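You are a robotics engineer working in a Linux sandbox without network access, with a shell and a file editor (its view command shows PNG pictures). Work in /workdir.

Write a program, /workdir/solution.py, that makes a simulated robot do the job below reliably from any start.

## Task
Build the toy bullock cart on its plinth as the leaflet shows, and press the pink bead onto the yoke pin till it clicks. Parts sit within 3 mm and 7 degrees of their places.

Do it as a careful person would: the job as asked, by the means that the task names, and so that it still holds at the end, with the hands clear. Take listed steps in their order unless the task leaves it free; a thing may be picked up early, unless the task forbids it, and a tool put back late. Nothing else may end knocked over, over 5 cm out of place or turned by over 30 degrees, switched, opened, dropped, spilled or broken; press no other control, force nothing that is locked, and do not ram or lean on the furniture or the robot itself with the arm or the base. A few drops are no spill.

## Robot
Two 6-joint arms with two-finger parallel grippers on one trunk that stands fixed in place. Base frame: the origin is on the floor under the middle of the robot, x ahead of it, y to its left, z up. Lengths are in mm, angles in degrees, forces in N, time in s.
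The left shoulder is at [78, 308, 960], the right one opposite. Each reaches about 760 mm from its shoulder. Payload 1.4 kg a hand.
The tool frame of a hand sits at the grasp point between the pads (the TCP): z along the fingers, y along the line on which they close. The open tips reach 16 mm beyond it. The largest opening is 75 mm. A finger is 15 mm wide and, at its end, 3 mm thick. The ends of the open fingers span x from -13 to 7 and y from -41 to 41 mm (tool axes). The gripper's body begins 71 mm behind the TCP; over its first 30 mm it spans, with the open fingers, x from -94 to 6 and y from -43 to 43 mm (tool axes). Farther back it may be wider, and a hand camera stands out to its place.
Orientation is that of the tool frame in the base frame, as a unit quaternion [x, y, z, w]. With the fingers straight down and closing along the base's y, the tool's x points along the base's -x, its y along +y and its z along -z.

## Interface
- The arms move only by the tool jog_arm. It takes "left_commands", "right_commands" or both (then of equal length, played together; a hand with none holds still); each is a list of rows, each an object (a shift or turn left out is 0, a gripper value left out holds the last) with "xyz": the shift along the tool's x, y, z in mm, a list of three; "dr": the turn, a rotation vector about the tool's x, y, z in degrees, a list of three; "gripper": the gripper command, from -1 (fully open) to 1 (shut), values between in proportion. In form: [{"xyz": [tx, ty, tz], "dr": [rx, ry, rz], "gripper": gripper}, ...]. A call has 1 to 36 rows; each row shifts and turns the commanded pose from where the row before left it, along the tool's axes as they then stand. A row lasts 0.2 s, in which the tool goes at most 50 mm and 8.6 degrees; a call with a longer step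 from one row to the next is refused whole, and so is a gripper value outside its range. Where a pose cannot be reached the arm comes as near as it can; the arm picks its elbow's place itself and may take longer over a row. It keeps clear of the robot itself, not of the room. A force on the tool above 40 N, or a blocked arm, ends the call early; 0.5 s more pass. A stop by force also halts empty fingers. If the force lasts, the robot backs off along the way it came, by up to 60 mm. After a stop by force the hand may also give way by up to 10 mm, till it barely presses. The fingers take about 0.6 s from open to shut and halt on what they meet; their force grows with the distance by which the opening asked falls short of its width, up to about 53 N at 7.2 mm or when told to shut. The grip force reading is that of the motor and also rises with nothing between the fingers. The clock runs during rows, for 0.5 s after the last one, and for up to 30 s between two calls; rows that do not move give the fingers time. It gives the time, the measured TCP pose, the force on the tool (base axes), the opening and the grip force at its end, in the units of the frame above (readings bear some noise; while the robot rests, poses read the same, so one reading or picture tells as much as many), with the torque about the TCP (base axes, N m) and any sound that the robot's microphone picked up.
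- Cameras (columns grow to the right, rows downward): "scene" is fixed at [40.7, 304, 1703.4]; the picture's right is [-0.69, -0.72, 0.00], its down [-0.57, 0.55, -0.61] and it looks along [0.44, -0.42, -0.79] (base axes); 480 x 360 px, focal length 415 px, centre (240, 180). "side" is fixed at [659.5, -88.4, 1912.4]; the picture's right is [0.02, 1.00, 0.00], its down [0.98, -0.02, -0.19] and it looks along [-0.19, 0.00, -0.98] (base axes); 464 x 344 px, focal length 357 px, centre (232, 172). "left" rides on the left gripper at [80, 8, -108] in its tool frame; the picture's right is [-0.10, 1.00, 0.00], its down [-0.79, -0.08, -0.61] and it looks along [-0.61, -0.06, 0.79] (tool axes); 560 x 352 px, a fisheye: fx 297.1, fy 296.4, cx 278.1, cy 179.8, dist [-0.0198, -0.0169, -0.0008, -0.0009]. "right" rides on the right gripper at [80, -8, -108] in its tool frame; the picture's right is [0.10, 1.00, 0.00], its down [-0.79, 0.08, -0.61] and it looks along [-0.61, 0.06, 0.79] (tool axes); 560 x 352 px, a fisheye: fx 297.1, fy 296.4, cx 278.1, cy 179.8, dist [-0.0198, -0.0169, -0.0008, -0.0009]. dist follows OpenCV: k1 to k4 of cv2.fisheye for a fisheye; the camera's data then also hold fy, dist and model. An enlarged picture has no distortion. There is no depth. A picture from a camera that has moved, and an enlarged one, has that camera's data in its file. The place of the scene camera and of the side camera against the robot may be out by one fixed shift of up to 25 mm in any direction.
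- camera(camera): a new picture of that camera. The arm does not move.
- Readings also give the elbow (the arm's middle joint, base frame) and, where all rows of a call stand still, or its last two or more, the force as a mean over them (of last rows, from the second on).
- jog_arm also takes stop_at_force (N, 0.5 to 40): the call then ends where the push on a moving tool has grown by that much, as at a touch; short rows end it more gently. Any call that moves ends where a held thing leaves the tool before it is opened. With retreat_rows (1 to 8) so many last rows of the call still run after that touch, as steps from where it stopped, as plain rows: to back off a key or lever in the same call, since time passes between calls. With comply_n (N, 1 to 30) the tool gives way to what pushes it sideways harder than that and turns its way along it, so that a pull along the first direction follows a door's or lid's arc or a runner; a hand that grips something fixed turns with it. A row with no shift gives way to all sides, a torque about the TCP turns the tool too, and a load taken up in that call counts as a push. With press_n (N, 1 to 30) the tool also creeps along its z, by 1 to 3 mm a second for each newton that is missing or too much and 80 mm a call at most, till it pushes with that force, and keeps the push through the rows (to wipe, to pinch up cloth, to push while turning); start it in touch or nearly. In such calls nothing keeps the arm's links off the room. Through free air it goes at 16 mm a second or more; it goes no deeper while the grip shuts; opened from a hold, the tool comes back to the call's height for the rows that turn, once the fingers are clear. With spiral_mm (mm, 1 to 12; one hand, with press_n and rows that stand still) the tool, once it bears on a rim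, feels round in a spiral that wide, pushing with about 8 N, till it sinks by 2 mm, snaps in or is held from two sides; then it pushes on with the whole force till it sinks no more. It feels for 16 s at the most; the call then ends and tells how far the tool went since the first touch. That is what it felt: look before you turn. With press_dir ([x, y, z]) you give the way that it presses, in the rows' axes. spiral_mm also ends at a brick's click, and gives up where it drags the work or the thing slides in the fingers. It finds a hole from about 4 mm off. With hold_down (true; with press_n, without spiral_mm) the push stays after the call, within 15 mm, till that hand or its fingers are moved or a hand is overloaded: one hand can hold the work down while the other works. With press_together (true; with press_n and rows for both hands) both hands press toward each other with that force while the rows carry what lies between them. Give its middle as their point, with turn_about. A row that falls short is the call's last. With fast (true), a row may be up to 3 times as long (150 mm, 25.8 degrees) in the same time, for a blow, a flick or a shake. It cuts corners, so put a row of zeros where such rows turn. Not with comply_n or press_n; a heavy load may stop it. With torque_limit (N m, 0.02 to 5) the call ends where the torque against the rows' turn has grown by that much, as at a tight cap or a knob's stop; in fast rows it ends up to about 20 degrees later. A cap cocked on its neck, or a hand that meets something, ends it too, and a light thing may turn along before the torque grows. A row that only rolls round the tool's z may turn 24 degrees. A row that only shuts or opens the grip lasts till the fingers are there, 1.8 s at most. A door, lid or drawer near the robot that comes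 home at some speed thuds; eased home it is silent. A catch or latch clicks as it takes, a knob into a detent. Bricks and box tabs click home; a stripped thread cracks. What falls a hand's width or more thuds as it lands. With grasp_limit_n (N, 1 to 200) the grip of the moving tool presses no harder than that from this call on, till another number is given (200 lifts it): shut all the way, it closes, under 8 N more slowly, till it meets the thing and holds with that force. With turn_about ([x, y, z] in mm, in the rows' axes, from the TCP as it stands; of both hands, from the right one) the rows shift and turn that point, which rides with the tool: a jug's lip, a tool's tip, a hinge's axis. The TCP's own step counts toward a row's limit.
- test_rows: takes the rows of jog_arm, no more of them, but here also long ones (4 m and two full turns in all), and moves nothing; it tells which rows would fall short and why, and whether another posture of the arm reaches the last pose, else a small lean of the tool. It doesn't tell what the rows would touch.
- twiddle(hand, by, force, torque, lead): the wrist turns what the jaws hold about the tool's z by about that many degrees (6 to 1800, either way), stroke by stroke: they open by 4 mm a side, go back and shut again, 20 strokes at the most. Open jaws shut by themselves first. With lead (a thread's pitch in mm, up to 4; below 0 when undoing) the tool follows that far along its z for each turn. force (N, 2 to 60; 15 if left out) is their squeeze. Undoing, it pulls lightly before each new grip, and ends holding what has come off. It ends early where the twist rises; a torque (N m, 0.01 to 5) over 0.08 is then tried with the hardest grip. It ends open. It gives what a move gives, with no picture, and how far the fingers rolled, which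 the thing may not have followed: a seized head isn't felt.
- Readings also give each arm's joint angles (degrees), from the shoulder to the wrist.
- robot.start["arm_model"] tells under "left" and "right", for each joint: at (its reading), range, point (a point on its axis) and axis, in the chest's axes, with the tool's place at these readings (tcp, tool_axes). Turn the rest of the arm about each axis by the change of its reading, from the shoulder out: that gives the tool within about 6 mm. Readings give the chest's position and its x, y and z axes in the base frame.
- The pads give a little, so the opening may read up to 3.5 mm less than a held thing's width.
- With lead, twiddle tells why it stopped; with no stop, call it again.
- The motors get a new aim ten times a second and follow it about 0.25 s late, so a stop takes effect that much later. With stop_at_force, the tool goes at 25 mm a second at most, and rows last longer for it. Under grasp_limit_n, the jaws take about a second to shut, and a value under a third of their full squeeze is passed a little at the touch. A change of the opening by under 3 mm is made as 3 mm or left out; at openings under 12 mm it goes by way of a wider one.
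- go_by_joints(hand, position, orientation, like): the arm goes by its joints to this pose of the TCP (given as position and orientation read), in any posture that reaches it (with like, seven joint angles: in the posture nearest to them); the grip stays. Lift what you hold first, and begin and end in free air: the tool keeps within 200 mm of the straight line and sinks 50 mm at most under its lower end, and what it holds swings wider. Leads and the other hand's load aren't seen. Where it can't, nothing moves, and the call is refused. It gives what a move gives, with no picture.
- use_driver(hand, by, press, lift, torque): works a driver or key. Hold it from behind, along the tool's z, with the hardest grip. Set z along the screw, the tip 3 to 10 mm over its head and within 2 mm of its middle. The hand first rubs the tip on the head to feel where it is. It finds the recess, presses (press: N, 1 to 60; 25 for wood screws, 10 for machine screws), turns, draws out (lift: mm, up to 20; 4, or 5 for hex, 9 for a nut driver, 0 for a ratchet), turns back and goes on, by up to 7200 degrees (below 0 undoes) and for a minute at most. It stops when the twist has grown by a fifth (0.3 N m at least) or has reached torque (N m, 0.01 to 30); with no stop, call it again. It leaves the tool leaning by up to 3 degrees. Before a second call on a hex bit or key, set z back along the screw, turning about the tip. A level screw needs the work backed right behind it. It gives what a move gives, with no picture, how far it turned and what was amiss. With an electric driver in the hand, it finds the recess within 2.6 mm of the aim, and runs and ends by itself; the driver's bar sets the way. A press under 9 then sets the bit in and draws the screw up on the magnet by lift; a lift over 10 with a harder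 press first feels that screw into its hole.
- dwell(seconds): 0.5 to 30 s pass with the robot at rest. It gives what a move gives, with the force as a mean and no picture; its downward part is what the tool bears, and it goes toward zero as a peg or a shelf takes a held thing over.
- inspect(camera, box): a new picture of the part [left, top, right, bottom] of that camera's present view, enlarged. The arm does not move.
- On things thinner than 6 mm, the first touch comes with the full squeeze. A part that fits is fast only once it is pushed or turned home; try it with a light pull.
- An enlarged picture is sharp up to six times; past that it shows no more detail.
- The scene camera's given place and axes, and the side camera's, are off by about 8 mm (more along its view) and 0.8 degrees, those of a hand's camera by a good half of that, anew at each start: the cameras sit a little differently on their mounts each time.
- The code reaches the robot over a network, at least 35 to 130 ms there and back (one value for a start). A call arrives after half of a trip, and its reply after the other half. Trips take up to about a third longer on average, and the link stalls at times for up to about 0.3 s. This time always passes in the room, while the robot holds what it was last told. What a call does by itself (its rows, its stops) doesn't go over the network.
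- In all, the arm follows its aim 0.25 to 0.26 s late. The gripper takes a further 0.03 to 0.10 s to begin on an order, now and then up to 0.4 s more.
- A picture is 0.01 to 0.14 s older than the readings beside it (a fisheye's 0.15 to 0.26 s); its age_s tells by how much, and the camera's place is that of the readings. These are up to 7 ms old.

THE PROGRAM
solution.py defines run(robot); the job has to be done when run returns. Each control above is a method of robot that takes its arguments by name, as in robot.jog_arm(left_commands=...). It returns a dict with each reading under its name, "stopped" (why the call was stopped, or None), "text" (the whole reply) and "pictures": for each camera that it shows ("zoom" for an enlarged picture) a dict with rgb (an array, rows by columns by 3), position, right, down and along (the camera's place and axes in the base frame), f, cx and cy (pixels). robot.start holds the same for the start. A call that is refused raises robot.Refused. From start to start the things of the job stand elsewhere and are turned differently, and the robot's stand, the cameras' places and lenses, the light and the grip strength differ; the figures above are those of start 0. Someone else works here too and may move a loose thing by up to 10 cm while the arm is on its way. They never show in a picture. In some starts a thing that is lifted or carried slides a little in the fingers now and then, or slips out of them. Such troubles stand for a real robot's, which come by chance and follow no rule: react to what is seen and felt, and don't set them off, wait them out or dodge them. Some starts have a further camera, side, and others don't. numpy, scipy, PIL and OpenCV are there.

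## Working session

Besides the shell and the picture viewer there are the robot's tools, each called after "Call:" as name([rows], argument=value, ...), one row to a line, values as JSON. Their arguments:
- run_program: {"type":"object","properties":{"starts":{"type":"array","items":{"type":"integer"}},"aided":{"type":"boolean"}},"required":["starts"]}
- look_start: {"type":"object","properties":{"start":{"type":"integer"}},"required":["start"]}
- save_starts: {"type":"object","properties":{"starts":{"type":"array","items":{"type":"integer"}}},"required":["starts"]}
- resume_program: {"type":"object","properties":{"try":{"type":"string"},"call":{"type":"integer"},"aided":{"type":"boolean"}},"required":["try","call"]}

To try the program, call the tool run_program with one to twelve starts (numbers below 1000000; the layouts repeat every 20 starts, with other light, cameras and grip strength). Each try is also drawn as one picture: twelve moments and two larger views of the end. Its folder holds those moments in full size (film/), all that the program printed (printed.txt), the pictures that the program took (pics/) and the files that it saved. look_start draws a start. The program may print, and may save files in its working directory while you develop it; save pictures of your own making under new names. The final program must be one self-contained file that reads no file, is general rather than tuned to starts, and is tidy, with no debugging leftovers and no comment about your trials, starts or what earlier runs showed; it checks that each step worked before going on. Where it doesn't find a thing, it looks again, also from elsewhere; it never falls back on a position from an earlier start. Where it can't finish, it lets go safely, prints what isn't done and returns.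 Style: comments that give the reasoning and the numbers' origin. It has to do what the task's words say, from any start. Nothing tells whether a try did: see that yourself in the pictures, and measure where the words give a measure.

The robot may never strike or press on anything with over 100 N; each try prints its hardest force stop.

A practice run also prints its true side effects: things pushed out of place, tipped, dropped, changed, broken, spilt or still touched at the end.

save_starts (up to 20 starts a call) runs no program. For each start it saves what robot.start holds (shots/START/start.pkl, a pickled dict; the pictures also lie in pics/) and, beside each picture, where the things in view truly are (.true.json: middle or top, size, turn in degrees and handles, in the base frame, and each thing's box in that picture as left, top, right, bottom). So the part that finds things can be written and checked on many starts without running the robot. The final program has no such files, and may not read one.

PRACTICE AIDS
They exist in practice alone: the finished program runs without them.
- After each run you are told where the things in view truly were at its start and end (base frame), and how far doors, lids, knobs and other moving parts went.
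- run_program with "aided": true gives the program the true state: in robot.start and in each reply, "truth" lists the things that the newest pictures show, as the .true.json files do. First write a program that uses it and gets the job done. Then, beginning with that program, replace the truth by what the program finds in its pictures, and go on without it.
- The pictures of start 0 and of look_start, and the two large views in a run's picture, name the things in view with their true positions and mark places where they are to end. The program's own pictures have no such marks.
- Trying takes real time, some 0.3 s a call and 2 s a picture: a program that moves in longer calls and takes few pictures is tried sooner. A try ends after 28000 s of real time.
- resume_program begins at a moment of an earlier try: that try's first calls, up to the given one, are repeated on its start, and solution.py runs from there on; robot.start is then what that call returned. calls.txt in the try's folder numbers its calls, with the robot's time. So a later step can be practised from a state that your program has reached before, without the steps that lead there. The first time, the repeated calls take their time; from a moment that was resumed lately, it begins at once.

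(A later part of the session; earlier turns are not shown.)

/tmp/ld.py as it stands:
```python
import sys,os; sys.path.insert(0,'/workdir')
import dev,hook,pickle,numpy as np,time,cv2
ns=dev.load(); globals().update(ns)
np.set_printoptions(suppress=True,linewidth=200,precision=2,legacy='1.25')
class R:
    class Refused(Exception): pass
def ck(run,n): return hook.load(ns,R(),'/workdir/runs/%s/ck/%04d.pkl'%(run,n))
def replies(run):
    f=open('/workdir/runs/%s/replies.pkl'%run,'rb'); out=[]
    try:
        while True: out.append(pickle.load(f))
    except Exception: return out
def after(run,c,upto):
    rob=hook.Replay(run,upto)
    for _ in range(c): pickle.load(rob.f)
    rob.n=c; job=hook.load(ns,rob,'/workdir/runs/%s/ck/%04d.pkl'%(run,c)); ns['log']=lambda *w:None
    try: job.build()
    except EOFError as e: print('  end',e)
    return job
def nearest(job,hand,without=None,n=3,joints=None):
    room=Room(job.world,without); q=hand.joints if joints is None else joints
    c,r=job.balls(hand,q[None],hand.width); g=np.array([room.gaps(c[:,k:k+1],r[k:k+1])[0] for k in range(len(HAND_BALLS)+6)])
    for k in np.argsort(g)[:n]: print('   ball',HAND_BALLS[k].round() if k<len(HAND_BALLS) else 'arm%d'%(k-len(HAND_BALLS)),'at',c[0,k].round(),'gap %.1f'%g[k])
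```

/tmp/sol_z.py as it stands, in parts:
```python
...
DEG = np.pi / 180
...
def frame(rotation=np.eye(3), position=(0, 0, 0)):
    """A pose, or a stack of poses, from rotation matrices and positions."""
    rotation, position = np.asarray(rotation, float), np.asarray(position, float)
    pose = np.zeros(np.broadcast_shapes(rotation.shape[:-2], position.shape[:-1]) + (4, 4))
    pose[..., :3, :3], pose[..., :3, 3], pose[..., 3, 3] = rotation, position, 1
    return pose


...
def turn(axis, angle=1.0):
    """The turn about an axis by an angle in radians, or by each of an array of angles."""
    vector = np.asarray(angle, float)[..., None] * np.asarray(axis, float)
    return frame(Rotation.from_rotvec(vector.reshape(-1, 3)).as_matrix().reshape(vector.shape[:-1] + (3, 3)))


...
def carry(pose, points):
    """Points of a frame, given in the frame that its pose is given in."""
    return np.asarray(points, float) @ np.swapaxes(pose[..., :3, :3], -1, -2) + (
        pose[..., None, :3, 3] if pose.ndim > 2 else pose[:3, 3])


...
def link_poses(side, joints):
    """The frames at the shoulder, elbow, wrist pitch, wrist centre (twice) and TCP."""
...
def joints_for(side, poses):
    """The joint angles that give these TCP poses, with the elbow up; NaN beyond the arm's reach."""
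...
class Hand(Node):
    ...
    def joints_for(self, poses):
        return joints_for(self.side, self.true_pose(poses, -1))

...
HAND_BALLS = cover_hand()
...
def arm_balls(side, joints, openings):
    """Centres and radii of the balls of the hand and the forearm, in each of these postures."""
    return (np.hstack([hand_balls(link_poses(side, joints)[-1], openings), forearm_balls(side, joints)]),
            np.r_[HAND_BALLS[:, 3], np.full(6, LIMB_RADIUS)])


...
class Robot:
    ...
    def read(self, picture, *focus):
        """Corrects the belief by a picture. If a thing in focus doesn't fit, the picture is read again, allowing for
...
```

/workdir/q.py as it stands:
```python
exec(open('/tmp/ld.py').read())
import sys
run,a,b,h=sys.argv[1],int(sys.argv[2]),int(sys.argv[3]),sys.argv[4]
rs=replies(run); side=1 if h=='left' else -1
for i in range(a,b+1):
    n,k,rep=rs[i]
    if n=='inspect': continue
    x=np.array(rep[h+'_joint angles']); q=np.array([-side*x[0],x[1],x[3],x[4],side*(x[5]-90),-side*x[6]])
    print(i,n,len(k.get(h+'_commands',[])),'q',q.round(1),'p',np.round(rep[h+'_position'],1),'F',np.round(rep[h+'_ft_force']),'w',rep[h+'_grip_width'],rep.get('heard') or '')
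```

View /workdir/v/t.png

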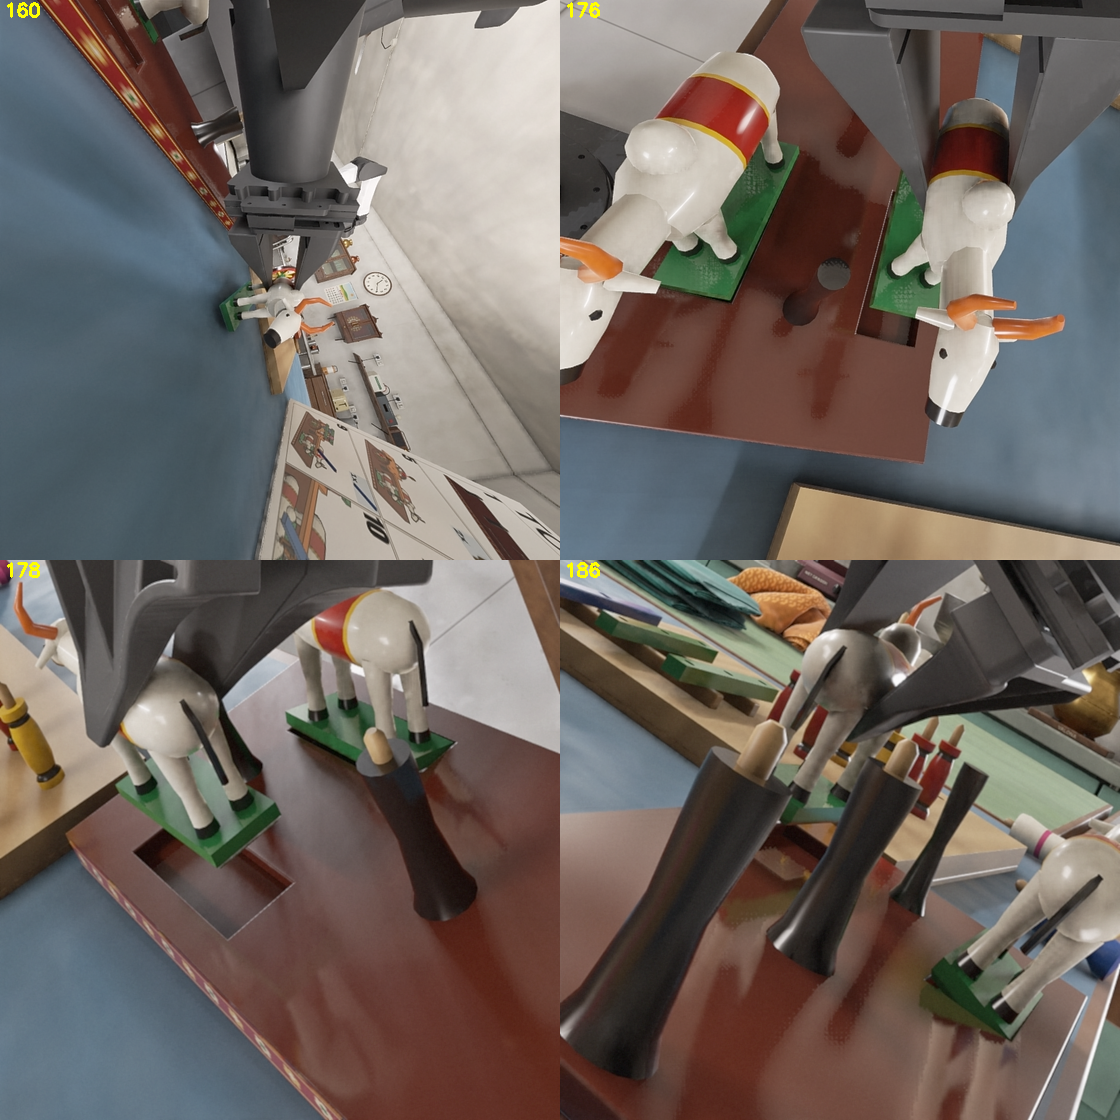

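```bash
cd /workdir; cat src/f_arm.py
```

```text
# ---------------------------------------------------------------- the arms
# Joints: heading, shoulder, elbow, wrist pitch, wrist yaw, roll. The lengths are those of the robot's arm model.

UPPER_ARM, FOREARM, WRIST, TOOL = (0, 0, 264), (-60, 0, 245), (0, 0, 74), (44, 0, 166.3)
JOINT_AXES, LINKS = (Z, Y, Y, Y, -X, Z), ((20, 0, 0), UPPER_ARM, FOREARM, WRIST, (0, 0, 0), TOOL)
# The stops, less a margin. With the elbow straighter than this the hand sways for seconds, unseen by the readings.
LOWEST, HIGHEST = np.array([-120, -60, 36, -85, -80, -115]) * DEG, np.array([120, 110, 165, 85, 80, 115]) * DEG
# Friction makes a joint stop this far short of its command after a sudden step, and after a steady move (measured).
BAND, LAG = np.array([[0.26, 1.2, 0.8, 0.7, 0.6, 0.5], [0.27, 1.2, 0.95, 1.1, 0.62, 0.55]]) * DEG
SCATTER = np.array([0.3, 0.25, 0.2, 0.18, 0.12, 0.1]) * DEG         # of a small turn; the first joint also has play
TICK = 0.1 * DEG        # joints are read in such steps
STIFFNESS = np.array([80, 80, 80, 10, 10, 10]) * 1000.0     # N mm a radian; from how joints lag under a known push
HELD_UP = np.array([2.5, 4.5, 4.5, 4.5, 4, 4]) * DEG        # twice the most that a joint falls short in free air
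OPEN = 75
GENTLY = 0.1        # of the full speed: 24 mm a second, at which a touch on the table stays far under 40 N


def link_poses(side, joints):
    """The frames at the shoulder, elbow, wrist pitch, wrist centre (twice) and TCP."""
    pose, poses = shift(60, 300 * side, 960), []
    for axis, link, angle in zip(JOINT_AXES, LINKS, np.moveaxis(joints, -1, 0)):
        pose = pose @ turn(axis, angle) @ shift(link)
        poses.append(pose)
    return poses


def joints_for(side, poses):
    """The joint angles that give these TCP poses, with the elbow up; NaN beyond the arm's reach."""
    x, y, z = np.moveaxis(poses[..., :3, :3], (-1, -2), (0, 1))
    wrist = TOOL[0] * -x + TOOL[2] * -z + np.moveaxis(poses[..., :3, 3] - (60, 300 * side, 960), -1, 0)
    heading = np.arctan2(wrist[1], wrist[0])
    cos, sin = np.cos(heading), np.sin(heading)
    pitch = np.arctan2(cos * z[0] + sin * z[1], z[2]) % (2 * np.pi)
    yaw = np.arcsin(np.clip(cos * z[1] - sin * z[0], -1, 1))
    roll = np.arctan2(cos * x[1] - sin * x[0], cos * y[1] - sin * y[0])
    out = np.hypot(wrist[0], wrist[1]) - LINKS[0][0] - WRIST[2] * np.sin(pitch)
    up, upper, fore = wrist[2] - WRIST[2] * np.cos(pitch), UPPER_ARM[2], np.linalg.norm(FOREARM)
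    bend = (out ** 2 + up ** 2 - upper ** 2 - fore ** 2) / (2 * upper * fore)
    bend = np.arccos(np.where(abs(bend) < 1, bend, np.nan))
    shoulder = np.arctan2(out, up) - np.arctan2(fore * np.sin(bend), upper + fore * np.cos(bend))
    elbow = bend - np.arctan2(FOREARM[0], FOREARM[2])
    return np.stack([heading, shoulder, elbow, pitch - shoulder - elbow, yaw, roll], -1)


def camera_pose(data):
    axes = np.c_[data['right'], data['down'], data['along']]
    return frame(Rotation.from_matrix(axes).as_matrix(), data['position'])


class Camera(Node):
    """A camera; its given place is off by a little that stays the same throughout."""

    def __init__(self, world, robot, name, hand=None):
        super().__init__(world, name)
        self.robot, self.hand, self.lens = robot, hand, robot.start['pictures'][name]
        self.mount = camera_pose(self.lens) if hand is None else inverse(hand.reading) @ camera_pose(self.lens)
        self.put(hand, self.mount, *((0.8, 16) if hand is None else (0.5, 3.5)))

    def box(self, points):
        """The corners of the part of the camera's view that holds these points, as far as they are in it."""
        lens, size = self.lens, np.array(self.lens['rgb'].shape[1::-1])
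        seen = carry(inverse(self.pose()), points)
        off_axis = np.minimum(angle_between(seen, Z), 80 * DEG)[:, None]
        pixels = (lens['cx'], lens['cy']) + lens['f'] * unit(seen[:, :2]) * (off_axis if 'dist' in lens else np.tan(off_axis))
        low, high = np.clip(pixels.min(0), 0, size), np.clip(pixels.max(0), 0, size)
        half = np.maximum((high - low) / 2, size / 12)          # it is sharp up to six times
        middle = np.clip((low + high) / 2, half, size - half)
        return np.array([middle - half, middle + half]).astype(int)

    def zoom(self, points):
        return Picture(self.robot.inspect(camera=self.name, box=self.box(points).ravel().tolist())['pictures']['zoom'], self)

    def preview(self, points):
        """The view that a hand's enlarged picture of these points would have."""
        lens, size = self.lens, np.full(2, self.lens['rgb'].shape[1])
        corners = np.array(list(itertools.product(*(self.box(points) - (lens['cx'], lens['cy'])).T))) / lens['f']
        corners = unit(corners) * np.tan(np.minimum(np.linalg.norm(corners, axis=1, keepdims=True), 1.1))
        focal = size[0] / np.ptp(corners, axis=0).max()
        return View(self, focal, (size - focal * (corners.min(0) + corners.max(0))) / 2, size)


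class Hand(Node):
    """An arm. Its node is the true tool frame: the reading, turned and shifted about the TCP (in base axes) by an
    error of which one part lasts and one part wanders as the arm moves."""

    LASTING, WANDERING = np.repeat([3.5 * DEG, 6], 3), np.repeat([1.1 * DEG, 3.5], 3)
    SETTLE = 2      # rows of rest after a move; before that the hand still swings and pictures lag

    def __init__(self, world, robot, name):
        super().__init__(world, name, size=12)
        self.robot, self.side, self.held = robot, 1 if name == 'left' else -1, None
        self.errors, self.reading = np.zeros(12), None
        self.shunned = []       # postures that the arm has failed to get to
        world.spread[self.slots, self.slots] = np.diag(np.r_[self.LASTING, self.WANDERING] ** 2)
        self.fingers = [Node(world, 'finger', finger_shape(side), 0) for side in (1, -1)]
        palm = Node(world, 'palm', palm_shape(), 0)
        self.limbs = [Node(world, 'limb', Shape([rod('unknown', -np.array(link), (0, 0, 0), 50)], 30, 30), 0) for link in LINKS[1:4]]
        for node in self.fingers + [palm]:
            node.parent = self
        self.body = self.fingers + [palm] + self.limbs
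        world.scenery += self.body
        world.hands.append(self)
        self.take_in(robot.start)
        self.camera = Camera(world, robot, name, self)
        self.band, self.lag = BAND.copy(), LAG.copy()
        self.lose_aim()

    def motion(self):
        motion = np.zeros((6, len(self.belief.spread)))
        motion[:, self.slots] = np.tile(adjoint(shift(self.local[:3, 3])), 2)
        return motion

    def correct(self, step):
        self.errors = self.errors + step
        self.local = self.true_pose(self.reading)

    def true_pose(self, reading, sign=1):
        """The true pose at a reading, or with sign -1 the reading at a true pose."""
        error = sign * (self.errors[:6] + self.errors[6:])
        return frame(turn(error[:3])[:3, :3] @ reading[..., :3, :3], reading[..., :3, 3] + error[3:])

    def joints_for(self, poses):
        return joints_for(self.side, self.true_pose(poses, -1))

    def strain(self, joints):
        """The cost of a posture: 0 well within the joints' ranges, rising toward their ends, infinite beyond."""
        room = np.minimum(joints - LOWEST, HIGHEST - joints) / DEG
        cost = np.sum(np.clip(1 - room / (10, 10, 22, 12, 20, 14), 0, 1) ** 2, -1)
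        for other in self.shunned:
            cost = cost + 1.5 * np.exp(-np.sum((joints - other) ** 2, -1) / (30 * DEG) ** 2)
        return np.where(np.all(room > 0, -1), 4 * cost, np.inf)

    def wander(self, travel):
        """The wandering error is renewed over some 200 mm of travel."""
        keep, slots, spread = np.exp(-travel / 200), slice(self.slots.start + 6, self.slots.stop), self.belief.spread
        spread[slots] *= keep
        spread[:, slots] *= keep
        spread[slots, slots] += np.diag(self.WANDERING ** 2 * (1 - keep ** 2))
        self.errors = self.errors * np.repeat([1, keep], 6)

    def stand(self, joints, width):
        """Sets the arm's frames to a posture, a real or an imagined one."""
        poses = link_poses(self.side, joints)
        if self.reading is not None:
            step = inverse(self.reading) @ poses[-1]
            self.wander(np.linalg.norm(step[:3, 3]) + 200 * np.linalg.norm(rotvec(step)))
        self.joints, self.width, self.reading, self.local = joints, width, poses[-1], self.true_pose(poses[-1])
        for finger, side in zip(self.fingers, (1, -1)):
            finger.local = shift(0, side * width / 2, 0)
        for limb, pose in zip(self.limbs, poses[1:]):
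            limb.local = pose

    def take_in(self, reply):
        """Takes the pose from the joints' readings; the reading of the pose itself has more noise."""
        heading, shoulder, _, elbow, pitch, yaw, roll = np.array(reply[self.name + '_joint angles']) * DEG
        self.stand(np.array([-self.side * heading, shoulder, elbow, pitch, self.side * (yaw - 90 * DEG), -self.side * roll]),
                   reply[self.name + '_grip_width'])

    def lose_aim(self):
        """The aim is the posture to which the motors pull. It can't be read, only reckoned from the rows sent (which
        add up to aim + bias) and from where the joints stop. Once the robot has set it by itself, that starts anew."""
        self.aim, self.bias, self.aim_known = self.joints.copy(), np.zeros(6), np.zeros(6, bool)

    def rows(self, aims, paces):
        """Rows that take the aim through these postures, straight in the joints and at such shares of the full speed."""
        joints, self.aim = [self.aim + self.bias], aims[-1]
        for aim, pace in zip(np.add(aims, self.bias), np.broadcast_to(paces, len(aims))):
            for count in itertools.count(1):
                poses = link_poses(self.side, np.linspace(joints[-1], aim, count + 1))[-1]
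                moves = inverse(poses[:-1]) @ poses[1:]
                size = max(np.linalg.norm(moves[:, :3, 3], axis=1).max() / 48, np.linalg.norm(rotvec(moves), axis=1).max() / (8.4 * DEG))
                if size < pace:
                    break
            joints += list(np.linspace(joints[-1], aim, count + 1)[1:])
        poses = link_poses(self.side, np.array(joints))[-1]
        moves = inverse(poses[:-1]) @ poses[1:]
        return [{'xyz': xyz, 'dr': dr} for xyz, dr in zip(moves[:, :3, 3].tolist(), (rotvec(moves) / DEG).tolist())]

    def send(self, rows):
        """Plays rows."""
        for first in range(0, len(rows), 36):
            try:
                reply = self.robot.jog_arm(**{self.name + '_commands': rows[first:first + 36]})
            except self.robot.Refused as refusal:
                self.lose_aim()
                raise Trouble(f'a move was refused: {refusal}')
            if self.held is not None and any(sound in str(reply.get('heard')) for sound in ('snap', 'click')):
                self.held.must_click = False
            stopped = reply['stopped'] or next((key for key in reply if 'out of reach' in key), None)
            if stopped and self.held is not None:
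                reply = self.robot.dwell(seconds=0.6)       # if the part is gone, the fingers show it by then
            for hand in self.belief.hands:      # an arm at rest creeps, too
                hand.take_in(reply)
            if stopped:
                self.lose_aim()
            for hand in self.belief.hands:
                hand.check_hold()
            if stopped:
                raise Trouble(f'a move of the {self.name} arm ended early: {stopped}')

    def check_hold(self):
        """Fingers that lose a part shut all the way."""
        if self.held is not None and self.width < 0.5:
            part, self.held = self.held, None
            part.hand_over(None)
            part.local, part.checked = self.belief.settle(part.shape, part.local), False
            raise Trouble(f'the {part.name} slipped out of the {self.name} hand')

    def relax(self, *rows):
        """Takes the aim back to the joints, so that the arm no longer pushes; then plays these rows."""
        self.send(self.rows([self.joints], 1) + list(rows))

    def go(self, path, pace=1.0, opening=None, free=True):
        """Goes through these postures. Each joint's aim leads by what friction takes in its direction, and by nothing
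        where it is to stand; at a slow pace that lead is taken up first, so that the joints start together.
        A free move is one that should touch nothing."""
        aims, last, far = [self.aim], self.joints, np.sum(abs(np.diff([self.joints, *path], axis=0))) > 15 * DEG
        paces = []
        for joints, speed in zip(path, np.broadcast_to(pace, len(path))):
            change = joints - last
            ways = np.sign(change) * (abs(change) > TICK)
            if speed < 1 and np.any(abs(last + 0.9 * ways * self.band - aims[-1]) > 0.6 * self.band):
                aims.append(last + 0.9 * ways * self.band)
                paces.append(max(speed, 0.4))
            aims.append(joints + ways * self.lag)
            paces.append(speed)
            last = joints
        rows = self.rows(aims[1:], paces) + [{} for _ in range(self.SETTLE if far else 1)]
        if opening is not None:
            rows[0]['gripper'] = 1 - 2 * opening / OPEN
        self.send(rows)
        if free and (self.held is None or not self.held.large):       # under the plinth's weight the arm sags
            if self.aim_known.all() and np.any(abs(last - self.joints) > HELD_UP):
                log('      held up', ((last - self.joints) / DEG).round(1))
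                self.relax()
                self.lose_aim()
                raise Trouble(f'something holds the {self.name} arm up')
            known = self.aim_known
            self.learn_friction(self.lag, LAG, ways * (abs(change) > 3 * TICK), last - self.joints, 0.25)
            # A bias that outlasts long moves is a fault in the sum of the rows.
            self.bias = self.bias * np.where(known, 0.7 if far else 1, 0.1)

    def learn_friction(self, band, usual, ways, miss, gain):
        """A joint that falls short has its aim elsewhere than reckoned, or a wider band. The bias is bounded,
        since it may just as well be a touch that holds the joint back."""
        most = np.where(self.aim_known, 2, 6) * DEG
        bias = np.clip(self.bias + abs(ways) * np.where(self.aim_known, gain, 0.8) * miss, -most, most)
        band[:] = np.clip(band + 0.3 * gain * self.aim_known * ways * miss, 0.7 * usual, 1.4 * usual)
        self.aim, self.bias, self.aim_known = self.aim + self.bias - bias, bias, self.aim_known | (ways != 0)

    def nudge(self, change):
        """Turns some joints a little while friction holds the rest. From rest a joint jumps by half a degree at least,
        so smaller turns are made by a pulse of one row: the drive passes on 0.6 of that, and the joint makes 0.7 of
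        what lies beyond its band. Returns False if the joints act as though the hand had met something."""
        start, ways, small = self.joints, np.sign(change), abs(change) < 0.65 * DEG
        change = np.where(small, change, change - 0.15 * DEG * ways)        # going too far would cost more
        lead = np.where(small, (change / 0.7 + ways * self.band) / 0.6, change + ways * self.band)
        aims = [start + lead, start + ~small * lead, start + ~small * change]
        if np.any(abs(self.aim - start) > 0.5 * self.band):
            aims.insert(0, start)
        self.send(self.rows(aims, 1))
        miss = start + change - self.joints + 0.5 * TICK * ways * (self.joints == start)
        if np.any(self.aim_known & (abs(miss) > 1.3 * DEG + 0.15 * abs(change))):
            log('      nudge blocked', (miss / DEG).round(1))
            self.relax()
            return False
        self.learn_friction(self.band, BAND, ways, miss / np.where(small, 0.7, 1), np.where(small, 0.45, 0.25))
        return True

    def line(self, start, end):
        """Postures along the straight line between two true poses."""
        count = int(np.linalg.norm(end[:3, 3] - start[:3, 3]) / 30) + 1
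        shares = np.arange(1, count + 1) / count
        path = self.joints_for(shift(np.outer(shares, end[:3, 3] - start[:3, 3])) @ start @ turn(rotvec(inverse(start) @ end), shares))
        # Planning keeps a margin that may be used up here.
        if not np.all((path > LOWEST - np.array([3, 3, 10, 3, 6, 3]) * DEG) & (path < HIGHEST + 3 * DEG)):
            raise Trouble(f'the {self.name} arm does not reach')
        return list(path)

    def slide(self, *poses, pace=0.6, **options):
        """Goes to true poses in straight lines, all at one pace or each at its own."""
        lines = list(map(self.line, (self.pose(), *poses), poses))
        self.go(sum(lines, []), np.repeat(np.broadcast_to(pace, len(poses)), [len(line) for line in lines]), **options)

    def withdraw(self, move, pace=0.4):
        """Gets away from a touch by that shift or, where the arm can't do so, by rising from the shoulder."""
        try:
            path = self.line(self.pose(), shift(move) @ self.pose())
        except Trouble:
            path = [self.joints - np.eye(6)[1] * np.linalg.norm(move) / 450]
        self.go(path, pace, free=False)

    def rates(self, points):
        """How points that ride on the tool move as each joint turns (joints, points, 3)."""
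        places = carry(self.true_pose(link_poses(self.side, self.joints + 1e-4 * np.eye(7, 6))[-1]), points)
        return (places[:6] - places[6]) / 1e-4

    def leader(self, points, way):
        """The joint that moves these points most nearly along that line, and by how much for each radian."""
        rates = self.rates(points).mean(1)
        joint = np.argmax(abs(unit(rates[:5]) @ way))
        return joint, rates[joint] @ way

    def fewest_turns(self, points, miss, tolerance, way=None):
        """The change of joints that makes up for the miss of these points best, counting the scatter and the tilt that
        each joint brings. If a way is given, the joint that leads along it is free, and only the miss across it counts."""
        rates, free = self.rates(points), [] if way is None else [self.leader(points, way)[0]]
        if way is not None:     # it matters less that the points arrive together
            rates, miss = (v - 0.6 * ((v - v.mean(-2, keepdims=True)) @ way)[..., None] * way for v in (rates, miss))
        options = []
        for count in range(4):
            for joints in itertools.combinations([joint for joint in range(6) if joint not in free], count):
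                joints, change = list(joints), np.zeros(6)
                change[joints + free] = np.linalg.lstsq(rates[joints + free].reshape(-1, miss.size).T, miss.ravel(), 1e-6)[0]
                left = np.linalg.norm(miss - np.tensordot(change, rates, 1), axis=1).max()
                if count == 0 and left < tolerance:
                    return change, True
                tilt = np.linalg.norm([change[0], change[1:4].sum(), change[4], 0.4 * change[5]]) / DEG
                scatter = ((SCATTER ** 2 + (0.15 * change) ** 2) * dot(rates, rates).mean(1) + 0.02) @ (abs(change) > TICK / 2)
                options.append((left ** 2 + 0.15 * (scatter + tilt ** 2), left, change))
        _, left, change = min(options[1:], key=lambda option: option[0])
        return (change, False) if left < options[0][1] - 0.25 else (options[0][2], True)

    def trim(self, points, targets, way=None, gap=0, tolerance=1.8):
        """Brings points that ride on the tool to their targets, step by step and with as few joints as will do,
        while friction holds the others. With a way (outward), they stop about that gap short of the targets, where
        one joint alone can take them on: its path is then free of scatter. Returns how far they were moved (infinite
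        after a touch)."""
        start = carry(self.pose(), points)
        for _ in range(6):
            change, done = self.fewest_turns(points, targets - carry(self.pose(), points), tolerance, way)
            if way is not None:
                joint, rate = self.leader(points, way)
                change[joint] += gap / rate
                change[joint] *= not -gap < change[joint] * rate < 0.55 * gap
                done = done and change[joint] == 0
            log('      trim', (targets - carry(self.pose(), points)).round(1).tolist(), (change / DEG).round(2), done)
            if done:
                break
            if not self.nudge(change * (abs(change) > 0.3 * TICK)):
                return np.inf
        return np.linalg.norm(carry(self.pose(), points) - start, axis=1).max()

    def led_on(self, points, way, distance):
        """The posture in which the leading joint alone has moved these points that far along the way."""
        joint, rate = self.leader(points, way)
        return self.joints + np.eye(6)[joint] * distance / rate

    def stab(self, points, targets, way, depth):
        """Takes the points on by the leading joint alone till they are 3 mm past the targets, then straight on."""
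        entered = self.led_on(points, way, np.mean((targets - carry(self.pose(), points)) @ way) - 3)
        pose = self.true_pose(link_poses(self.side, entered)[-1])
        end = shift(np.mean(targets - carry(pose, points), 0) - depth * way) @ pose
        self.go([entered] + self.line(pose, end), GENTLY, free=False)

    def bear(self, point, loads):
        """Bears on what the hand touches with each load in turn: a force (N) at that point of the tool and a torque
        (N mm) about it, in base axes. The wrist is so soft that an aim which merely lay beyond the touch would bend it;
        instead each joint's aim leads by its share of the load."""
        tools = self.true_pose(link_poses(self.side, self.joints + 1e-4 * np.eye(7, 6))[-1]) @ shift(point)
        rates = np.c_[tools[:6, :3, 3] - tools[6, :3, 3], rotvec(tools[:6] @ inverse(tools[6]))] / 1e-4
        leads = np.asarray(loads) @ rates.T / STIFFNESS
        leads += self.band * np.clip(3 * leads / self.band, -1, 1)
        self.send(self.rows(list(self.joints + leads), 0.35) + [{}])

    def grip(self, opening):
        self.relax({'gripper': 1 - 2 * opening / OPEN}, {})
```

```bash
cd /workdir; cat > /tmp/a.py <<'E'
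exec(open('/tmp/ld.py').read())
run='032_start46'
rs=replies(run)
job=ck(run,146)
hand=job.hands[1]
b=list(job.fitted.values())[0]
P=carry(b.pose(),b.shape.points); print('bullock',P.min(0),P.max(0))
T=cKDTree(P)
def J(r): 
    h,s,_,e,p,y,ro=np.array(r['right_joint angles'])*DEG
    return np.array([h,s,e,p,-(y-90*DEG),ro])
last=hand.joints
for i in range(146,177):
    n,k,r=rs[i]
    if n!='jog_arm': continue
    q=J(r)
    rows=k.get('right_commands')
    if rows:
        pose=link_poses(-1,last)[-1]; poses=[pose]
        for row in rows:
            pose=pose@frame(turn(np.array(row.get('dr',[0,0,0]))*DEG)[:3,:3],row.get('xyz',[0,0,0])); poses.append(pose)
        qs=joints_for(-1,np.array(poses)); qs=qs[np.isfinite(qs).all(1)]
        c,rad=arm_balls(-1,qs,np.full(len(qs),r['right_grip_width']))
        g=T.query(c)[0]-rad
        a,bb=np.unravel_index(g.argmin(),g.shape)
        print(i,len(rows),'gap %.0f'%g.min(),'row',a,'ball',HAND_BALLS[bb].round() if bb<len(HAND_BALLS) else bb-len(HAND_BALLS),c[a,bb].round(),'q',(qs[a]/DEG).round(), r.get('heard'))
    last=q
E
python /tmp/a.py; python q.py 032_start46 146 178 left | cut -c1-150
```

```text
bullock [ 356.96 -217.36  749.57] [ 385.34 -106.88  835.22]
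147 18 gap 38 row 5 ball [ 5.  0. 14.  3.  1.] [ 391. -168.  861.] q [ 17.  17. 109.  35.   9. -35.] None
149 23 gap 79 row 11 ball [  84.    6. -114.   21.    0.] [435. -86. 884.] q [ 35.  51.  70.  23. -19. -13.] None
151 9 gap 125 row 3 ball [  84.   -6. -114.   21.    0.] [458.   8. 830.] q [ 30.  61.  60.  22. -17.  43.] None
153 4 gap 137 row 0 ball [  84.   -6. -114.   21.    0.] [480.  10. 811.] q [ 29.  69.  50.  25. -17.  43.] None
154 4 gap 131 row 2 ball [  84.   -6. -114.   21.    0.] [476.   6. 795.] q [ 30.  68.  54.  22. -21.  43.] None
155 4 gap 131 row 2 ball [  84.   -6. -114.   21.    0.] [476.   6. 794.] q [ 30.  68.  55.  21. -21.  43.] None
156 4 gap 137 row 2 ball [  84.   -6. -114.   21.    0.] [480.  10. 791.] q [ 30.  68.  55.  19. -22.  43.] None
157 3 gap 140 row 0 ball [  84.   -6. -114.   21.    0.] [481.  14. 802.] q [ 30.  68.  53.  21. -19.  43.] None
158 6 gap 141 row 0 ball [  84.   -6. -114.   21.    0.] [482.  14. 803.] q [ 30.  68.  53.  20. -19.  43.] None
159 29 gap -0 row 27 ball 0 [ 415. -164.  859.] q [ 21.  63. 101. -51.  50. -97.] None
161 10 gap -10 row 5 ball 0 [ 401. -153.  855.] q [ 23.  63. 103. -62.  44. -97.] None
162 3 gap -7 row 0 ball 0 [ 409. -155.  852.] q [ 23.  64. 101. -62.  46. -97.] None
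163 7 gap -19 row 5 ball 0 [ 392. -194.  868.] q [ 18.  58. 111. -66.  51. -99.] None
165 10 gap -30 row 0 ball 0 [ 390. -193.  857.] q [ 18.  61. 111. -65.  50. -99.] None
167 10 gap 125 row 2 ball [ -3.  39. -83.  19.   0.] [489. -38. 859.] q [ 37.  52.  78.  18.  -5. -88.] None
169 4 gap 151 row 3 ball [ -3.  39. -83.  19.   0.] [517. -22. 844.] q [ 36.  61.  65.  22.  -6. -89.] None
170 4 gap 154 row 1 ball [ -44.    0. -166.   54.    0.] [484.  13. 932.] q [ 36.  61.  64.  22.  -4. -90.] None
171 4 gap 151 row 3 ball [ -3.  39. -83.  19.   0.] [518. -23. 845.] q [ 36.  61.  64.  23.  -5. -90.] None
173 3 gap 155 row 0 ball [ -3.  39. -83.  19.   0.] [520. -21. 848.] q [ 36.  61.  64.  23.  -5. -90.] None
174 6 gap 156 row 0 ball [ -3.  39. -83.  19.   0.] [521. -19. 849.] q [ 36.  61.  64.  22.  -5. -90.] None
175 10 gap 23 row 8 ball [-12.   8. -42.  12.   1.] [ 396. -128.  839.] q [ 36.  28. 119.   9. -21. -60.] None
147 jog_arm 0 q [75.2 -3.5 94.8 80.2 -0.5 -0.4] p [ 123.3  533.9 1033.6] F [ 0. -2. -1.] w 75.0 
149 jog_arm 0 q [75.3 -3.5 94.8 80.2 -0.5 -0.3] p [ 123.2  534.1 1033.8] F [ 0. -1. -1.] w 75.0 
151 jog_arm 0 q [75.3 -3.5 94.8 80.2 -0.5 -0.3] p [ 123.   534.  1033.9] F [ 0. -0. -1.] w 75.0 
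153 jog_arm 0 q [75.3 -3.5 94.8 80.2 -0.5 -0.3] p [ 123.   534.  1033.9] F [ 1. -1. -1.] w 75.0 
154 jog_arm 0 q [75.3 -3.5 94.8 80.2 -0.5 -0.3] p [ 123.   534.1 1033.9] F [-0. -1. -1.] w 75.0 
155 jog_arm 0 q [75.3 -3.5 94.7 80.2 -0.5 -0.3] p [ 123.   534.1 1034. ] F [ 0. -2.  0.] w 75.0 
156 jog_arm 0 q [75.3 -3.5 94.7 80.2 -0.5 -0.3] p [ 123.   534.1 1034. ] F [ 1. -1. -1.] w 75.0 
157 jog_arm 0 q [75.3 -3.5 94.7 80.2 -0.5 -0.3] p [ 122.9  534.1 1034. ] F [ 0. -0. -2.] w 75.0 
158 jog_arm 0 q [75.3 -3.5 94.7 80.2 -0.5 -0.3] p [ 122.9  534.2 1034.1] F [ 0. -1. -1.] w 75.0 
159 jog_arm 0 q [75.3 -3.5 94.7 80.2 -0.4 -0.3] p [ 122.9  534.3 1034.2] F [ 0. -0. -0.] w 75.0 
161 jog_arm 0 q [75.3 -3.5 94.7 80.2 -0.4 -0.3] p [ 122.9  534.3 1034.2] F [0. 0. 0.] w 75.0 
162 jog_arm 0 q [75.3 -3.5 94.7 80.2 -0.4 -0.3] p [ 122.8  534.4 1034.2] F [-0. -1. -0.] w 75.0 
163 jog_arm 0 q [75.3 -3.5 94.7 80.2 -0.4 -0.3] p [ 122.8  534.4 1034.3] F [-0. -1. -1.] w 75.0 
165 jog_arm 0 q [75.3 -3.5 94.7 80.2 -0.4 -0.3] p [ 122.8  534.4 1034.3] F [-1. -1. -1.] w 75.0 
167 jog_arm 0 q [75.3 -3.5 94.6 80.2 -0.4 -0.3] p [ 122.8  534.5 1034.3] F [-0. -1. -1.] w 75.0 
169 jog_arm 0 q [75.3 -3.5 94.6 80.2 -0.4 -0.3] p [ 122.8  534.5 1034.4] F [-1.  1.  0.] w 75.0 
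170 jog_arm 0 q [75.3 -3.5 94.6 80.2 -0.4 -0.3] p [ 122.8  534.5 1034.4] F [-0. -1. -0.] w 75.0 
171 jog_arm 0 q [75.3 -3.5 94.6 80.2 -0.4 -0.3] p [ 122.8  534.5 1034.4] F [ 0. -1. -1.] w 75.0 
173 jog_arm 0 q [75.4 -3.5 94.6 80.2 -0.4 -0.3] p [ 122.8  534.5 1034.4] F [ 1. -0. -1.] w 75.0 
174 jog_arm 0 q [75.4 -3.5 94.6 80.2 -0.4 -0.3] p [ 122.8  534.7 1034.5] F [ 0.  0. -1.] w 75.0 
175 jog_arm 0 q [75.4 -3.5 94.6 80.2 -0.4 -0.3] p [ 122.8  534.7 1034.5] F [ 0. -0. -0.] w 75.0 
177 jog_arm 29 q [-23.4  28.9  80.9  52.9 -39.5  97.5] p [464.3  45.9 946.4] F [-5.  1. -2.] w 75.0 
```

```bash
cd /workdir; awk -F'[][ ]' '$2>=835 && $2<=880' runs/032_start46/log.txt | cut -c1-200; sed -n '/^def make_kinds/,/^class Thing/p' src/e_world.py; sed -n '/^class Kind/,/^def make_kinds/p' src/e_world.py
```

```text
[836 1414/2516]     look right j0 bed 0.76 rail 0.81
[836 1414/2516]    miss [[-0.05, 0.33, 0.23], [-0.05, -0.07, 0.0]] was [[-0.0, 0.2, 0.3], [0.0, -0.2, 0.3]] [-0.1 -0.1  0.3] sd [0.33 0.28 0.94]
[837 1414/2520]     look left j0 bed 0.65 rail 0.74 bullo 0.06
[837 1414/2520]    miss [[0.09, 0.14, 0.14], [0.09, -0.25, 0.27]] was [[-0.0, 0.3, 0.2], [-0.0, -0.1, 0.0]] [-0.1  0.1  0.3] sd [0.17 0.2  0.51]
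[837 1414/2520] CHECKPOINT 837 16
[837 1414/2542]    tightness [4.6, 7.4]
[837 1414/2542] pick yoke right cost 13.6 direct w 13.1 at [ 647. -310.  780.] z [ 0.38  0.28 -0.88] grasp [-13.  -5.  15.] q [ -1.  60.  64.  33.  19. -90.]
[837 1414/2542]    opening 0.0 [5.22 8.52 7.83 6.01]
[839 1441/2575]     look right j0 yoke 0.82
[841 1444/2580]     look right j0 yoke 0.75
[841 1444/2580]       trim [[1.8, 3.0, -6.3]] [ 0.    0.83  0.   -1.08  1.02  0.  ] False
[842 1445/2582]       trim [[-0.6, 2.3, -4.8]] [ 0.    0.    1.31 -1.65  0.77  0.  ] False
[843 1446/2585]       trim [[-0.8, 3.0, -4.3]] [ 0.    0.    1.16 -1.4   1.01  0.  ] False
[844 1448/2587]       trim [[-0.6, 2.7, -4.6]] [ 0.    0.    1.27 -1.6   0.91  0.  ] False
[845 1449/2589]       trim [[-0.6, 2.9, -4.1]] [ 0.    0.    1.15 -1.45  0.96  0.  ] False
[846 1451/2591]       trim [[-1.6, 2.0, -4.6]] [ 0.    0.    1.16 -1.21  0.66  0.  ] False
[847 1452/2594]   grasp error [-0.9  3.2  3.6] [-3.2  1.2  0.7]
[848 1453/2597]   width 0.0
[848 1453/2597] TROUBLE the fingers closed to 0 mm on the yoke, not to 13 mm
[850 1457/2602] CHECKPOINT 850 16
[852 1459/2607]     look right j0 tray 0.17 plint 0.01 leafl 0.37
[852 1459/2607]     find yoke True (array([ 651., -321.,  766.]), array([-0.05, -0.01, -1.  ])) ['3229 0.82 1704', '3258 0.81 1539']
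[852 1459/2628] TROUBLE there is no way to take the yoke to its place
[854 1484/2665]     look right j3 bed 0.67 wheel 0.74 wheel 0.75 stake 0.64 stake 0.87 stake 0.82 stake 0.74 stake 0.67 stake 0.81 rail 0.78 rail 0.78 plint 0.82 bullo 0.13 drive 0.76 churn 0.75 linch
[854 1484/2665]    unsure bullock 0.13 [[-3.4, 3.6, -0.2], [-3.1, -2.7, 0.4]] 5
[854 1484/2665]    unsure yellow stake 0.64 [[-5.1, 4.9, 0.4]] 6
[857 1495/2684]     look left j0 stake 0.67 plint 0.85 bullo 0.09
[857 1495/2684]    unsure bullock 0.09 [[-0.2, 3.1, 0.5], [0.1, -3.1, 0.5]] 5
[860 1509/2705]     look right j0 tray 0.39 plint 0.68 bullo 0.06
[860 1509/2705]    unsure bullock 0.06 [[-0.1, 3.1, 0.5], [0.1, -3.1, 0.5]] 5
[863 1521/2724]     look left j0 plint 0.71 bullo 0.09
[863 1521/2724]    unsure bullock 0.09 [[-0.4, 3.1, 0.5], [-0.1, -3.2, 0.5]] 5
[865 1529/2739]     look right j0 plint 0.83 bullo 0.09
[865 1529/2739]    unsure bullock 0.09 [[-0.1, 3.2, 0.5], [0.2, -3.1, 0.5]] 5
[865 1529/2739] TROUBLE audit bullock
[865 1529/2739] CHECKPOINT 865 15
[867 1534/2747]     look right j0 leafl 0.39
[867 1534/2748]     find yoke True (array([ 652., -321.,  766.]), array([-0.02, -0.02, -1.  ])) ['4155 0.86 2207']
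[867 1534/2770] TROUBLE there is no way to take the yoke to its place
[867 1534/2770] CHECKPOINT 867 15
[869 1558/2798]     look right j0 leafl 0.36
[869 1558/2799]     find yoke True (array([ 651., -322.,  767.]), array([0.01, 0.02, 1.  ])) ['3499 0.84 2311', '4260 0.76 1523']
[869 1558/2822]    tightness [3.9, 5.0]
[869 1558/2822] pick yoke right cost 14.5 direct w 12.5 at [ 647. -334.  780.] z [ 0.15 -0.35 -0.92] grasp [13. -3. 16.] q [ -3.  68.  47.  48. -19.  93.]
[869 1558/2822]    opening 4.0 [3.73 3.16 4.74 3.62]
[872 1592/2864]     look right j0 tray 0.22 yoke 0.81
[872 1592/2864] TROUBLE the right arm does not reach
[872 1592/2864] TROUBLE giving up on yoke
[872 1592/2864] CHECKPOINT 872 15
[872 1592/2869]    tightness [0.6]
[872 1592/2869] pick bead left cost 17.2 via w 15.1 at [472. 102. 777.] z [ 0.03  0.02 -1.  ] grasp [14. -0.  9.] q [-22.  55.  70.  53.   1. -58.]
[872 1592/2869]    opening 12.000000000000004 [ 0.17  0.09  0.01 -0.07]
[874 1602/2884]     look left j0 bead 0.85
[876 1604/2888]     look left j0 bead 0.75
[876 1604/2888]       trim [[-5.4, -2.2, -7.1]] [ 0.    0.    1.93 -1.63 -1.36  0.  ] False
[877 1606/2891]       trim [[-2.4, -1.5, -3.3]] [ 0.    0.    0.93 -0.87 -0.77  0.  ] False
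[878 1607/2894]       trim [[-1.5, -0.9, -1.8]] [ 0.    0.    0.53 -0.49 -0.47  0.  ] False
[879 1608/2896]       trim [[3.2, -0.9, 2.9]] [ 0.04  0.   -0.76  0.28  0.    0.  ] False
[880 1610/2898]       trim [[0.7, -1.6, 0.1]] [0. 0. 0. 0. 0. 0.] True
def make_kinds():
    askew, bar, endless, neck = np.arange(-18, 19, 6), [Z, Y, -Y, -Z], Kind.ROUND, unit((24.7, 0, 5.1))

    def turned(shape, rests, steady, *heights):
        """A part that lies close by a tray's side can only be taken aslant or, if it is short, by its ends."""
        aslant = [((0, 0, heights[0][0]), (0, np.cos(angle * DEG), side * np.sin(angle * DEG)), BY_EDGES)
                  for side in (1, -1) for angle in (22, 45, 68)]
        by_ends = [(shape.middle * Z, way, BY_EDGES) for way in (Z, -Z) if shape.reach < 20]
        return Kind(shape, rests, steady, endless, [((0, 0, z), Y, cost) for z, cost in heights], makeshifts=aslant + by_ends)

    # Of a bullock that lies far off, the arm may reach only the upper edge of the base, and that only aslant.
    by_base = [((-2, 5.5 * side, 3.3), (0, side * np.sin(angle * DEG), np.cos(angle * DEG)), BY_EDGES + angle / 5)
               for side in (1, -1) for angle in (25, 38, 48, 56)]
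    return {
        'leaflet': Kind(leaflet_shape(), [Z], yaws=askew),
        'left tray': Kind(left_tray_shape(), [Z], yaws=askew),
        'right tray': Kind(right_tray_shape(), [Z], yaws=askew),
        'plinth': Kind(plinth_shape(), [Z], 1, 1, pinches_round(Z, (BED_X + PEG_X, 0, 61), Y), np.arange(0, 360, 10)),
        'bullock': Kind(bullock_shape(), [Z, Y, -Y, (-0.79, 0, 0.62)], 3, 1,
                        [pinch for x in (-24, -12, -3, 8) for pinch in pinches_round(X, (x, 0, BACK), Y, -min(x + 12, 0) / 8)]
                        + pinches_round(neck, (37, 0, 52.9), Y, 4)[::2] + [((x, y, 3.3), Z, 4) for x in (-2, 30) for y in (-6, 6)]
                        + [((x, y, 21), X if y else Y, 4) for x in (19.9, -24) for y in (-7, 0, 7)], makeshifts=by_base),
        'bed': Kind(bed_shape(), [(-0.09, 0, 1), Z, -Z], 1, 1, [((x, 0, DECK / 2), Y, 0) for x in (-20, 20)]
                    + [pinch for y in (-46, 46) for pinch in pinches_round(Y, (0, y, AXLE_Z), X, 3)]),
        # A wheel is held by the faces of its rim; one that lies flat, by a spoke.
        'wheel': Kind(wheel_shape(), [lying(80), lying(-80), X], 2, endless,
                      [(carry(turn(Z, angle * DEG), 37 * X), Z, 0) for angle in (0, 15, 30)]
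                      + [(radius * X, Y, 4) for radius in (19, 22, 25)], flips=(0, 180), spokes=8),
        'linchpin': turned(linchpin_shape(), [lying(0), Z, -Z, lying(22)], 1, (9, 0)),
        'driver': turned(driver_shape(), [lying(0), Z, -Z], 1, (57.5, 0.3), (31, 0), (9, 0.5)),
        'churn': turned(churn_shape(), [lying(-8), Z, -Z, lying(28)], 1, (42.5, 0), (14.5, 0.3)),
        'red stake': turned(stake_shape('red'), [lying(0), Z], 1, (34, 0), (22, 0.2)),
        'yellow stake': turned(stake_shape('yellow'), [lying(0), Z], 1, (34, 0), (22, 0.2)),
        'rail': Kind(rail_shape(), bar, 3, 2, bar_pinches([(0, 0), (10, 0.3), (30, 1)], 8)),
        'yoke': Kind(yoke_shape(), bar, 3, 2, bar_pinches([(12, 0.5), (17, 0), (34, 1)], 6.7)),
        'bead': turned(bead_shape(), [lying(0), Z, lying(78), -Z], 3, (9.5, 0)),
    }


class Thing(Node):
class Kind:
    """A shape with the ways in which it comes to rest, each as its own direction that then points up (it may be put
    down in the first few, the steady ones), its number of equal positions about z, and where it can be pinched.
    The makeshift pinches are good only for bringing it to a better place. A wheel fits in any position,
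    but is alike to the fingers only from spoke to spoke."""

    ROUND = 24

    def __init__(self, shape, rests, steady=1, folds=1, pinches=(), yaws=np.arange(0, 360, 15), flips=(0,), makeshifts=(),
                 spokes=ROUND):
        self.shape, self.pinches, self.makeshifts, self.grasps, self.round = shape, pinches, makeshifts, {}, folds == self.ROUND
        self.copies = np.vstack([turn(Z, np.arange(folds) * 2 * np.pi / folds) @ turn(X, flip * DEG) for flip in flips])
        self.alike = np.arange(len(self.copies)) % (self.ROUND // spokes) == 0
        rests = [inverse(along(up)) if abs(unit(up)[2]) < 1 else turn(X, np.arccos(up[2])) for up in rests]
        turns = [turn(Z, DEG * yaws[:1 if self.round and abs(rest[2, 2]) > 0.999 else None]) @ rest for rest in rests]
        self.turns, self.steady_turns = np.vstack(turns), np.vstack([some[::2] for some in turns[:steady]])


def lying(degrees):
    """The upward direction of a turned part that lies with its top end raised by that angle."""
    return np.cos(degrees * DEG), 0, np.sin(degrees * DEG)


def pinches_round(axis, point, across, cost=0.0):
    """Pinches (point, line of closing, cost) all round a turned stretch."""
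    return [(point, turn(axis, angle * DEG)[:3, :3] @ across, cost) for angle in range(0, 180, 15)]


BY_EDGES = 5     # the cost of such a pinch


def bar_pinches(places, height):
    """A bar is best held by two faces; if the arm can't reach so, two opposite edges will do."""
    return [((x, 0, height / 2), (0, np.cos(angle * DEG), np.sin(angle * DEG)), cost + BY_EDGES * (angle % 90 > 0)) for x, cost in places
            for angle in (0, 90, 12, -12, 22, -22, 32, -32)]


def make_kinds():
```

```bash
cd /workdir; python tile.py v/t.png 3 0.9 runs/032_start46/o/0839.jpg runs/032_start46/o/0841.jpg runs/032_start46/o/0852.jpg runs/032_start46/o/0867.jpg runs/032_start46/o/0869.jpg runs/032_start46/o/0872.jpg; python q.py 032_start46 837 872 right | cut -c1-150; sed -n '/^def yoke_shape/,/^def /p;/^def right_tray_shape/,/^def /p;/^def rail_shape/,/^def /p' src/b_parts.py; grep -n "racked" src/e_world.py
```

```text
838 jog_arm 13 q [ -3.   52.5  69.1  35.9  18.7 -91.1] p [ 624.2 -318.   817.4] F [-3.  0. -0.] w 27.1 
840 jog_arm 8 q [ -0.8  58.5  64.4  32.3  14.8 -90.5] p [ 646.5 -308.3  791.6] F [-8.  0.  1.] w 27.1 
842 jog_arm 4 q [ -0.9  58.8  64.4  31.5  15.4 -90.5] p [ 649.  -306.9  790.2] F [-6.  0.  0.] w 27.1 
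843 jog_arm 3 q [ -1.   58.7  64.8  31.   15.5 -90.6] p [ 649.1 -308.3  790.4] F [ 2. -1.  4.] w 27.1 
844 jog_arm 4 q [ -1.   58.3  65.7  30.1  15.6 -90.6] p [ 649.  -308.   790.4] F [ 2. -0.  2.] w 27.1 
845 jog_arm 4 q [ -1.1  58.   66.6  29.1  15.9 -90.6] p [ 649.3 -307.6  790.1] F [ 3. -1.  4.] w 27.1 
846 jog_arm 4 q [ -1.1  57.8  67.1  28.3  16.2 -90.6] p [ 649.9 -307.7  790.4] F [ 6. -1.  5.] w 27.1 
847 jog_arm 4 q [ -1.2  57.5  68.   27.3  16.5 -90.6] p [ 650.  -307.8  790.2] F [ 3. -1.  5.] w 27.1 
848 jog_arm 3 q [ -1.3  57.3  68.   26.6  16.6 -90.7] p [ 653.1 -307.7  793.8] F [-1. -0.  2.] w 0.0 
849 jog_arm 3 q [ -1.3  57.2  68.   26.5  16.7 -90.7] p [ 653.9 -308.   794.1] F [-1.  0.  1.] w 13.0 
850 jog_arm 7 q [ -2.6  50.   74.4  28.3  18.1 -92.1] p [ 632.  -316.3  823.2] F [ 7. -0. -2.] w 13.0 
851 jog_arm 4 q [ -6.6  48.   67.6  41.7  19.7 -86.8] p [ 613.5 -349.3  857. ] F [-2. -0. -2.] w 75.0 
853 jog_arm 9 q [ 22.3  17.5  95.3  53.1  20.4 -61.1] p [ 409.9 -132.7  931.1] F [ 5.  2. -0.] w 75.0 
855 jog_arm 24 q [-75.3  -3.1  94.1  79.4   0.4  -0.9] p [ 123.6 -540.1 1035.1] F [ 2. -1.  1.] w 75.0 
856 jog_arm 0 q [-75.3  -3.1  94.1  79.4   0.4  -0.9] p [ 123.4 -540.1 1035. ] F [ 1. -1.  1.] w 75.0 
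858 jog_arm 0 q [-75.4  -3.1  94.2  79.4   0.4  -0.9] p [ 123.  -540.  1034.7] F [ 1. -1.  1.] w 75.0 
859 jog_arm 17 q [ 12.5  -0.7 123.1  39.9  11.   28.1] p [ 331.9 -186.7  909.3] F [-1. -1.  2.] w 75.0 
861 jog_arm 17 q [-75.   -4.6  96.5  78.8   0.3   0.4] p [ 123.5 -532.6 1030.8] F [-2.  1. -2.] w 75.0 
862 jog_arm 0 q [-74.9  -4.6  96.4  78.8   0.3   0.4] p [ 123.8 -532.7 1031. ] F [-1.  1. -1.] w 75.0 
864 jog_arm 25 q [-18.6  40.8 103.8  72.2  46.3  93.7] p [ 384.3 -250.2  867.3] F [-1.  0.  2.] w 75.0 
866 jog_arm 10 q [-20.1  51.8  75.6  31.3  36.1  90.5] p [ 599.4 -354.8  852.8] F [-7.  3.  1.] w 75.0 
868 jog_arm 2 q [-21.7  54.3  74.2  28.9  37.6  89.5] p [ 604.4 -369.8  843. ] F [-7.  4.  0.] w 75.0 
870 jog_arm 0 q [-21.8  54.5  73.7  28.7  37.8  89.4] p [ 607.  -371.4  844.6] F [-4.  2.  1.] w 75.0 
871 jog_arm 9 q [ -0.9  62.5  46.7  53.5 -19.1  94.4] p [ 640.9 -322.2  824.3] F [-11.   0.  -1.] w 30.4 
def rail_shape():
    return Shape([box('green', (-56, 56), (-6, 6), (0, 8))] + [mouth((x, 0, 8), ~2.75) for x in (-STAKE_X, 0, STAKE_X)])


def yoke_shape():
def yoke_shape():
    long, wide, high, hole = ~57.81, ~5.70, ~6.67, ~3.33
    return Shape([box('blue', (-long, long), (-wide, wide), (0, high)), box('hole', (-hole, hole), (-hole, hole), (high, high + 0.04))])


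def bullock_shape():
def right_tray_shape():
    return tray_shape(RIGHT_HOLES, ~3.26, [((~-18.69, ~108.78), y, YOKE_AT[2]) for y in (~40.96, ~85.80)])


# A finger in tool axes, with its pad at y = 0. Each level is z, then the spans in x and in y.
FINGER = np.array([(-71, -85, 7, 3, 23), (-56.2, -69.3, 8.5, 3.2, 22.5), (-12.8, -31.8, 8, 0.85, 5.9), (14.6, -7.2, 7, 0, 2.4),
                   (16, -3.4, 4.7, 0, 1.8)])


def finger_spans(z):
123:        self.bed, self.racked = self.parts[0], list(self.parts)
193:        """Enters a thing as found there, with the parts that are racked on it or fitted to it."""
```

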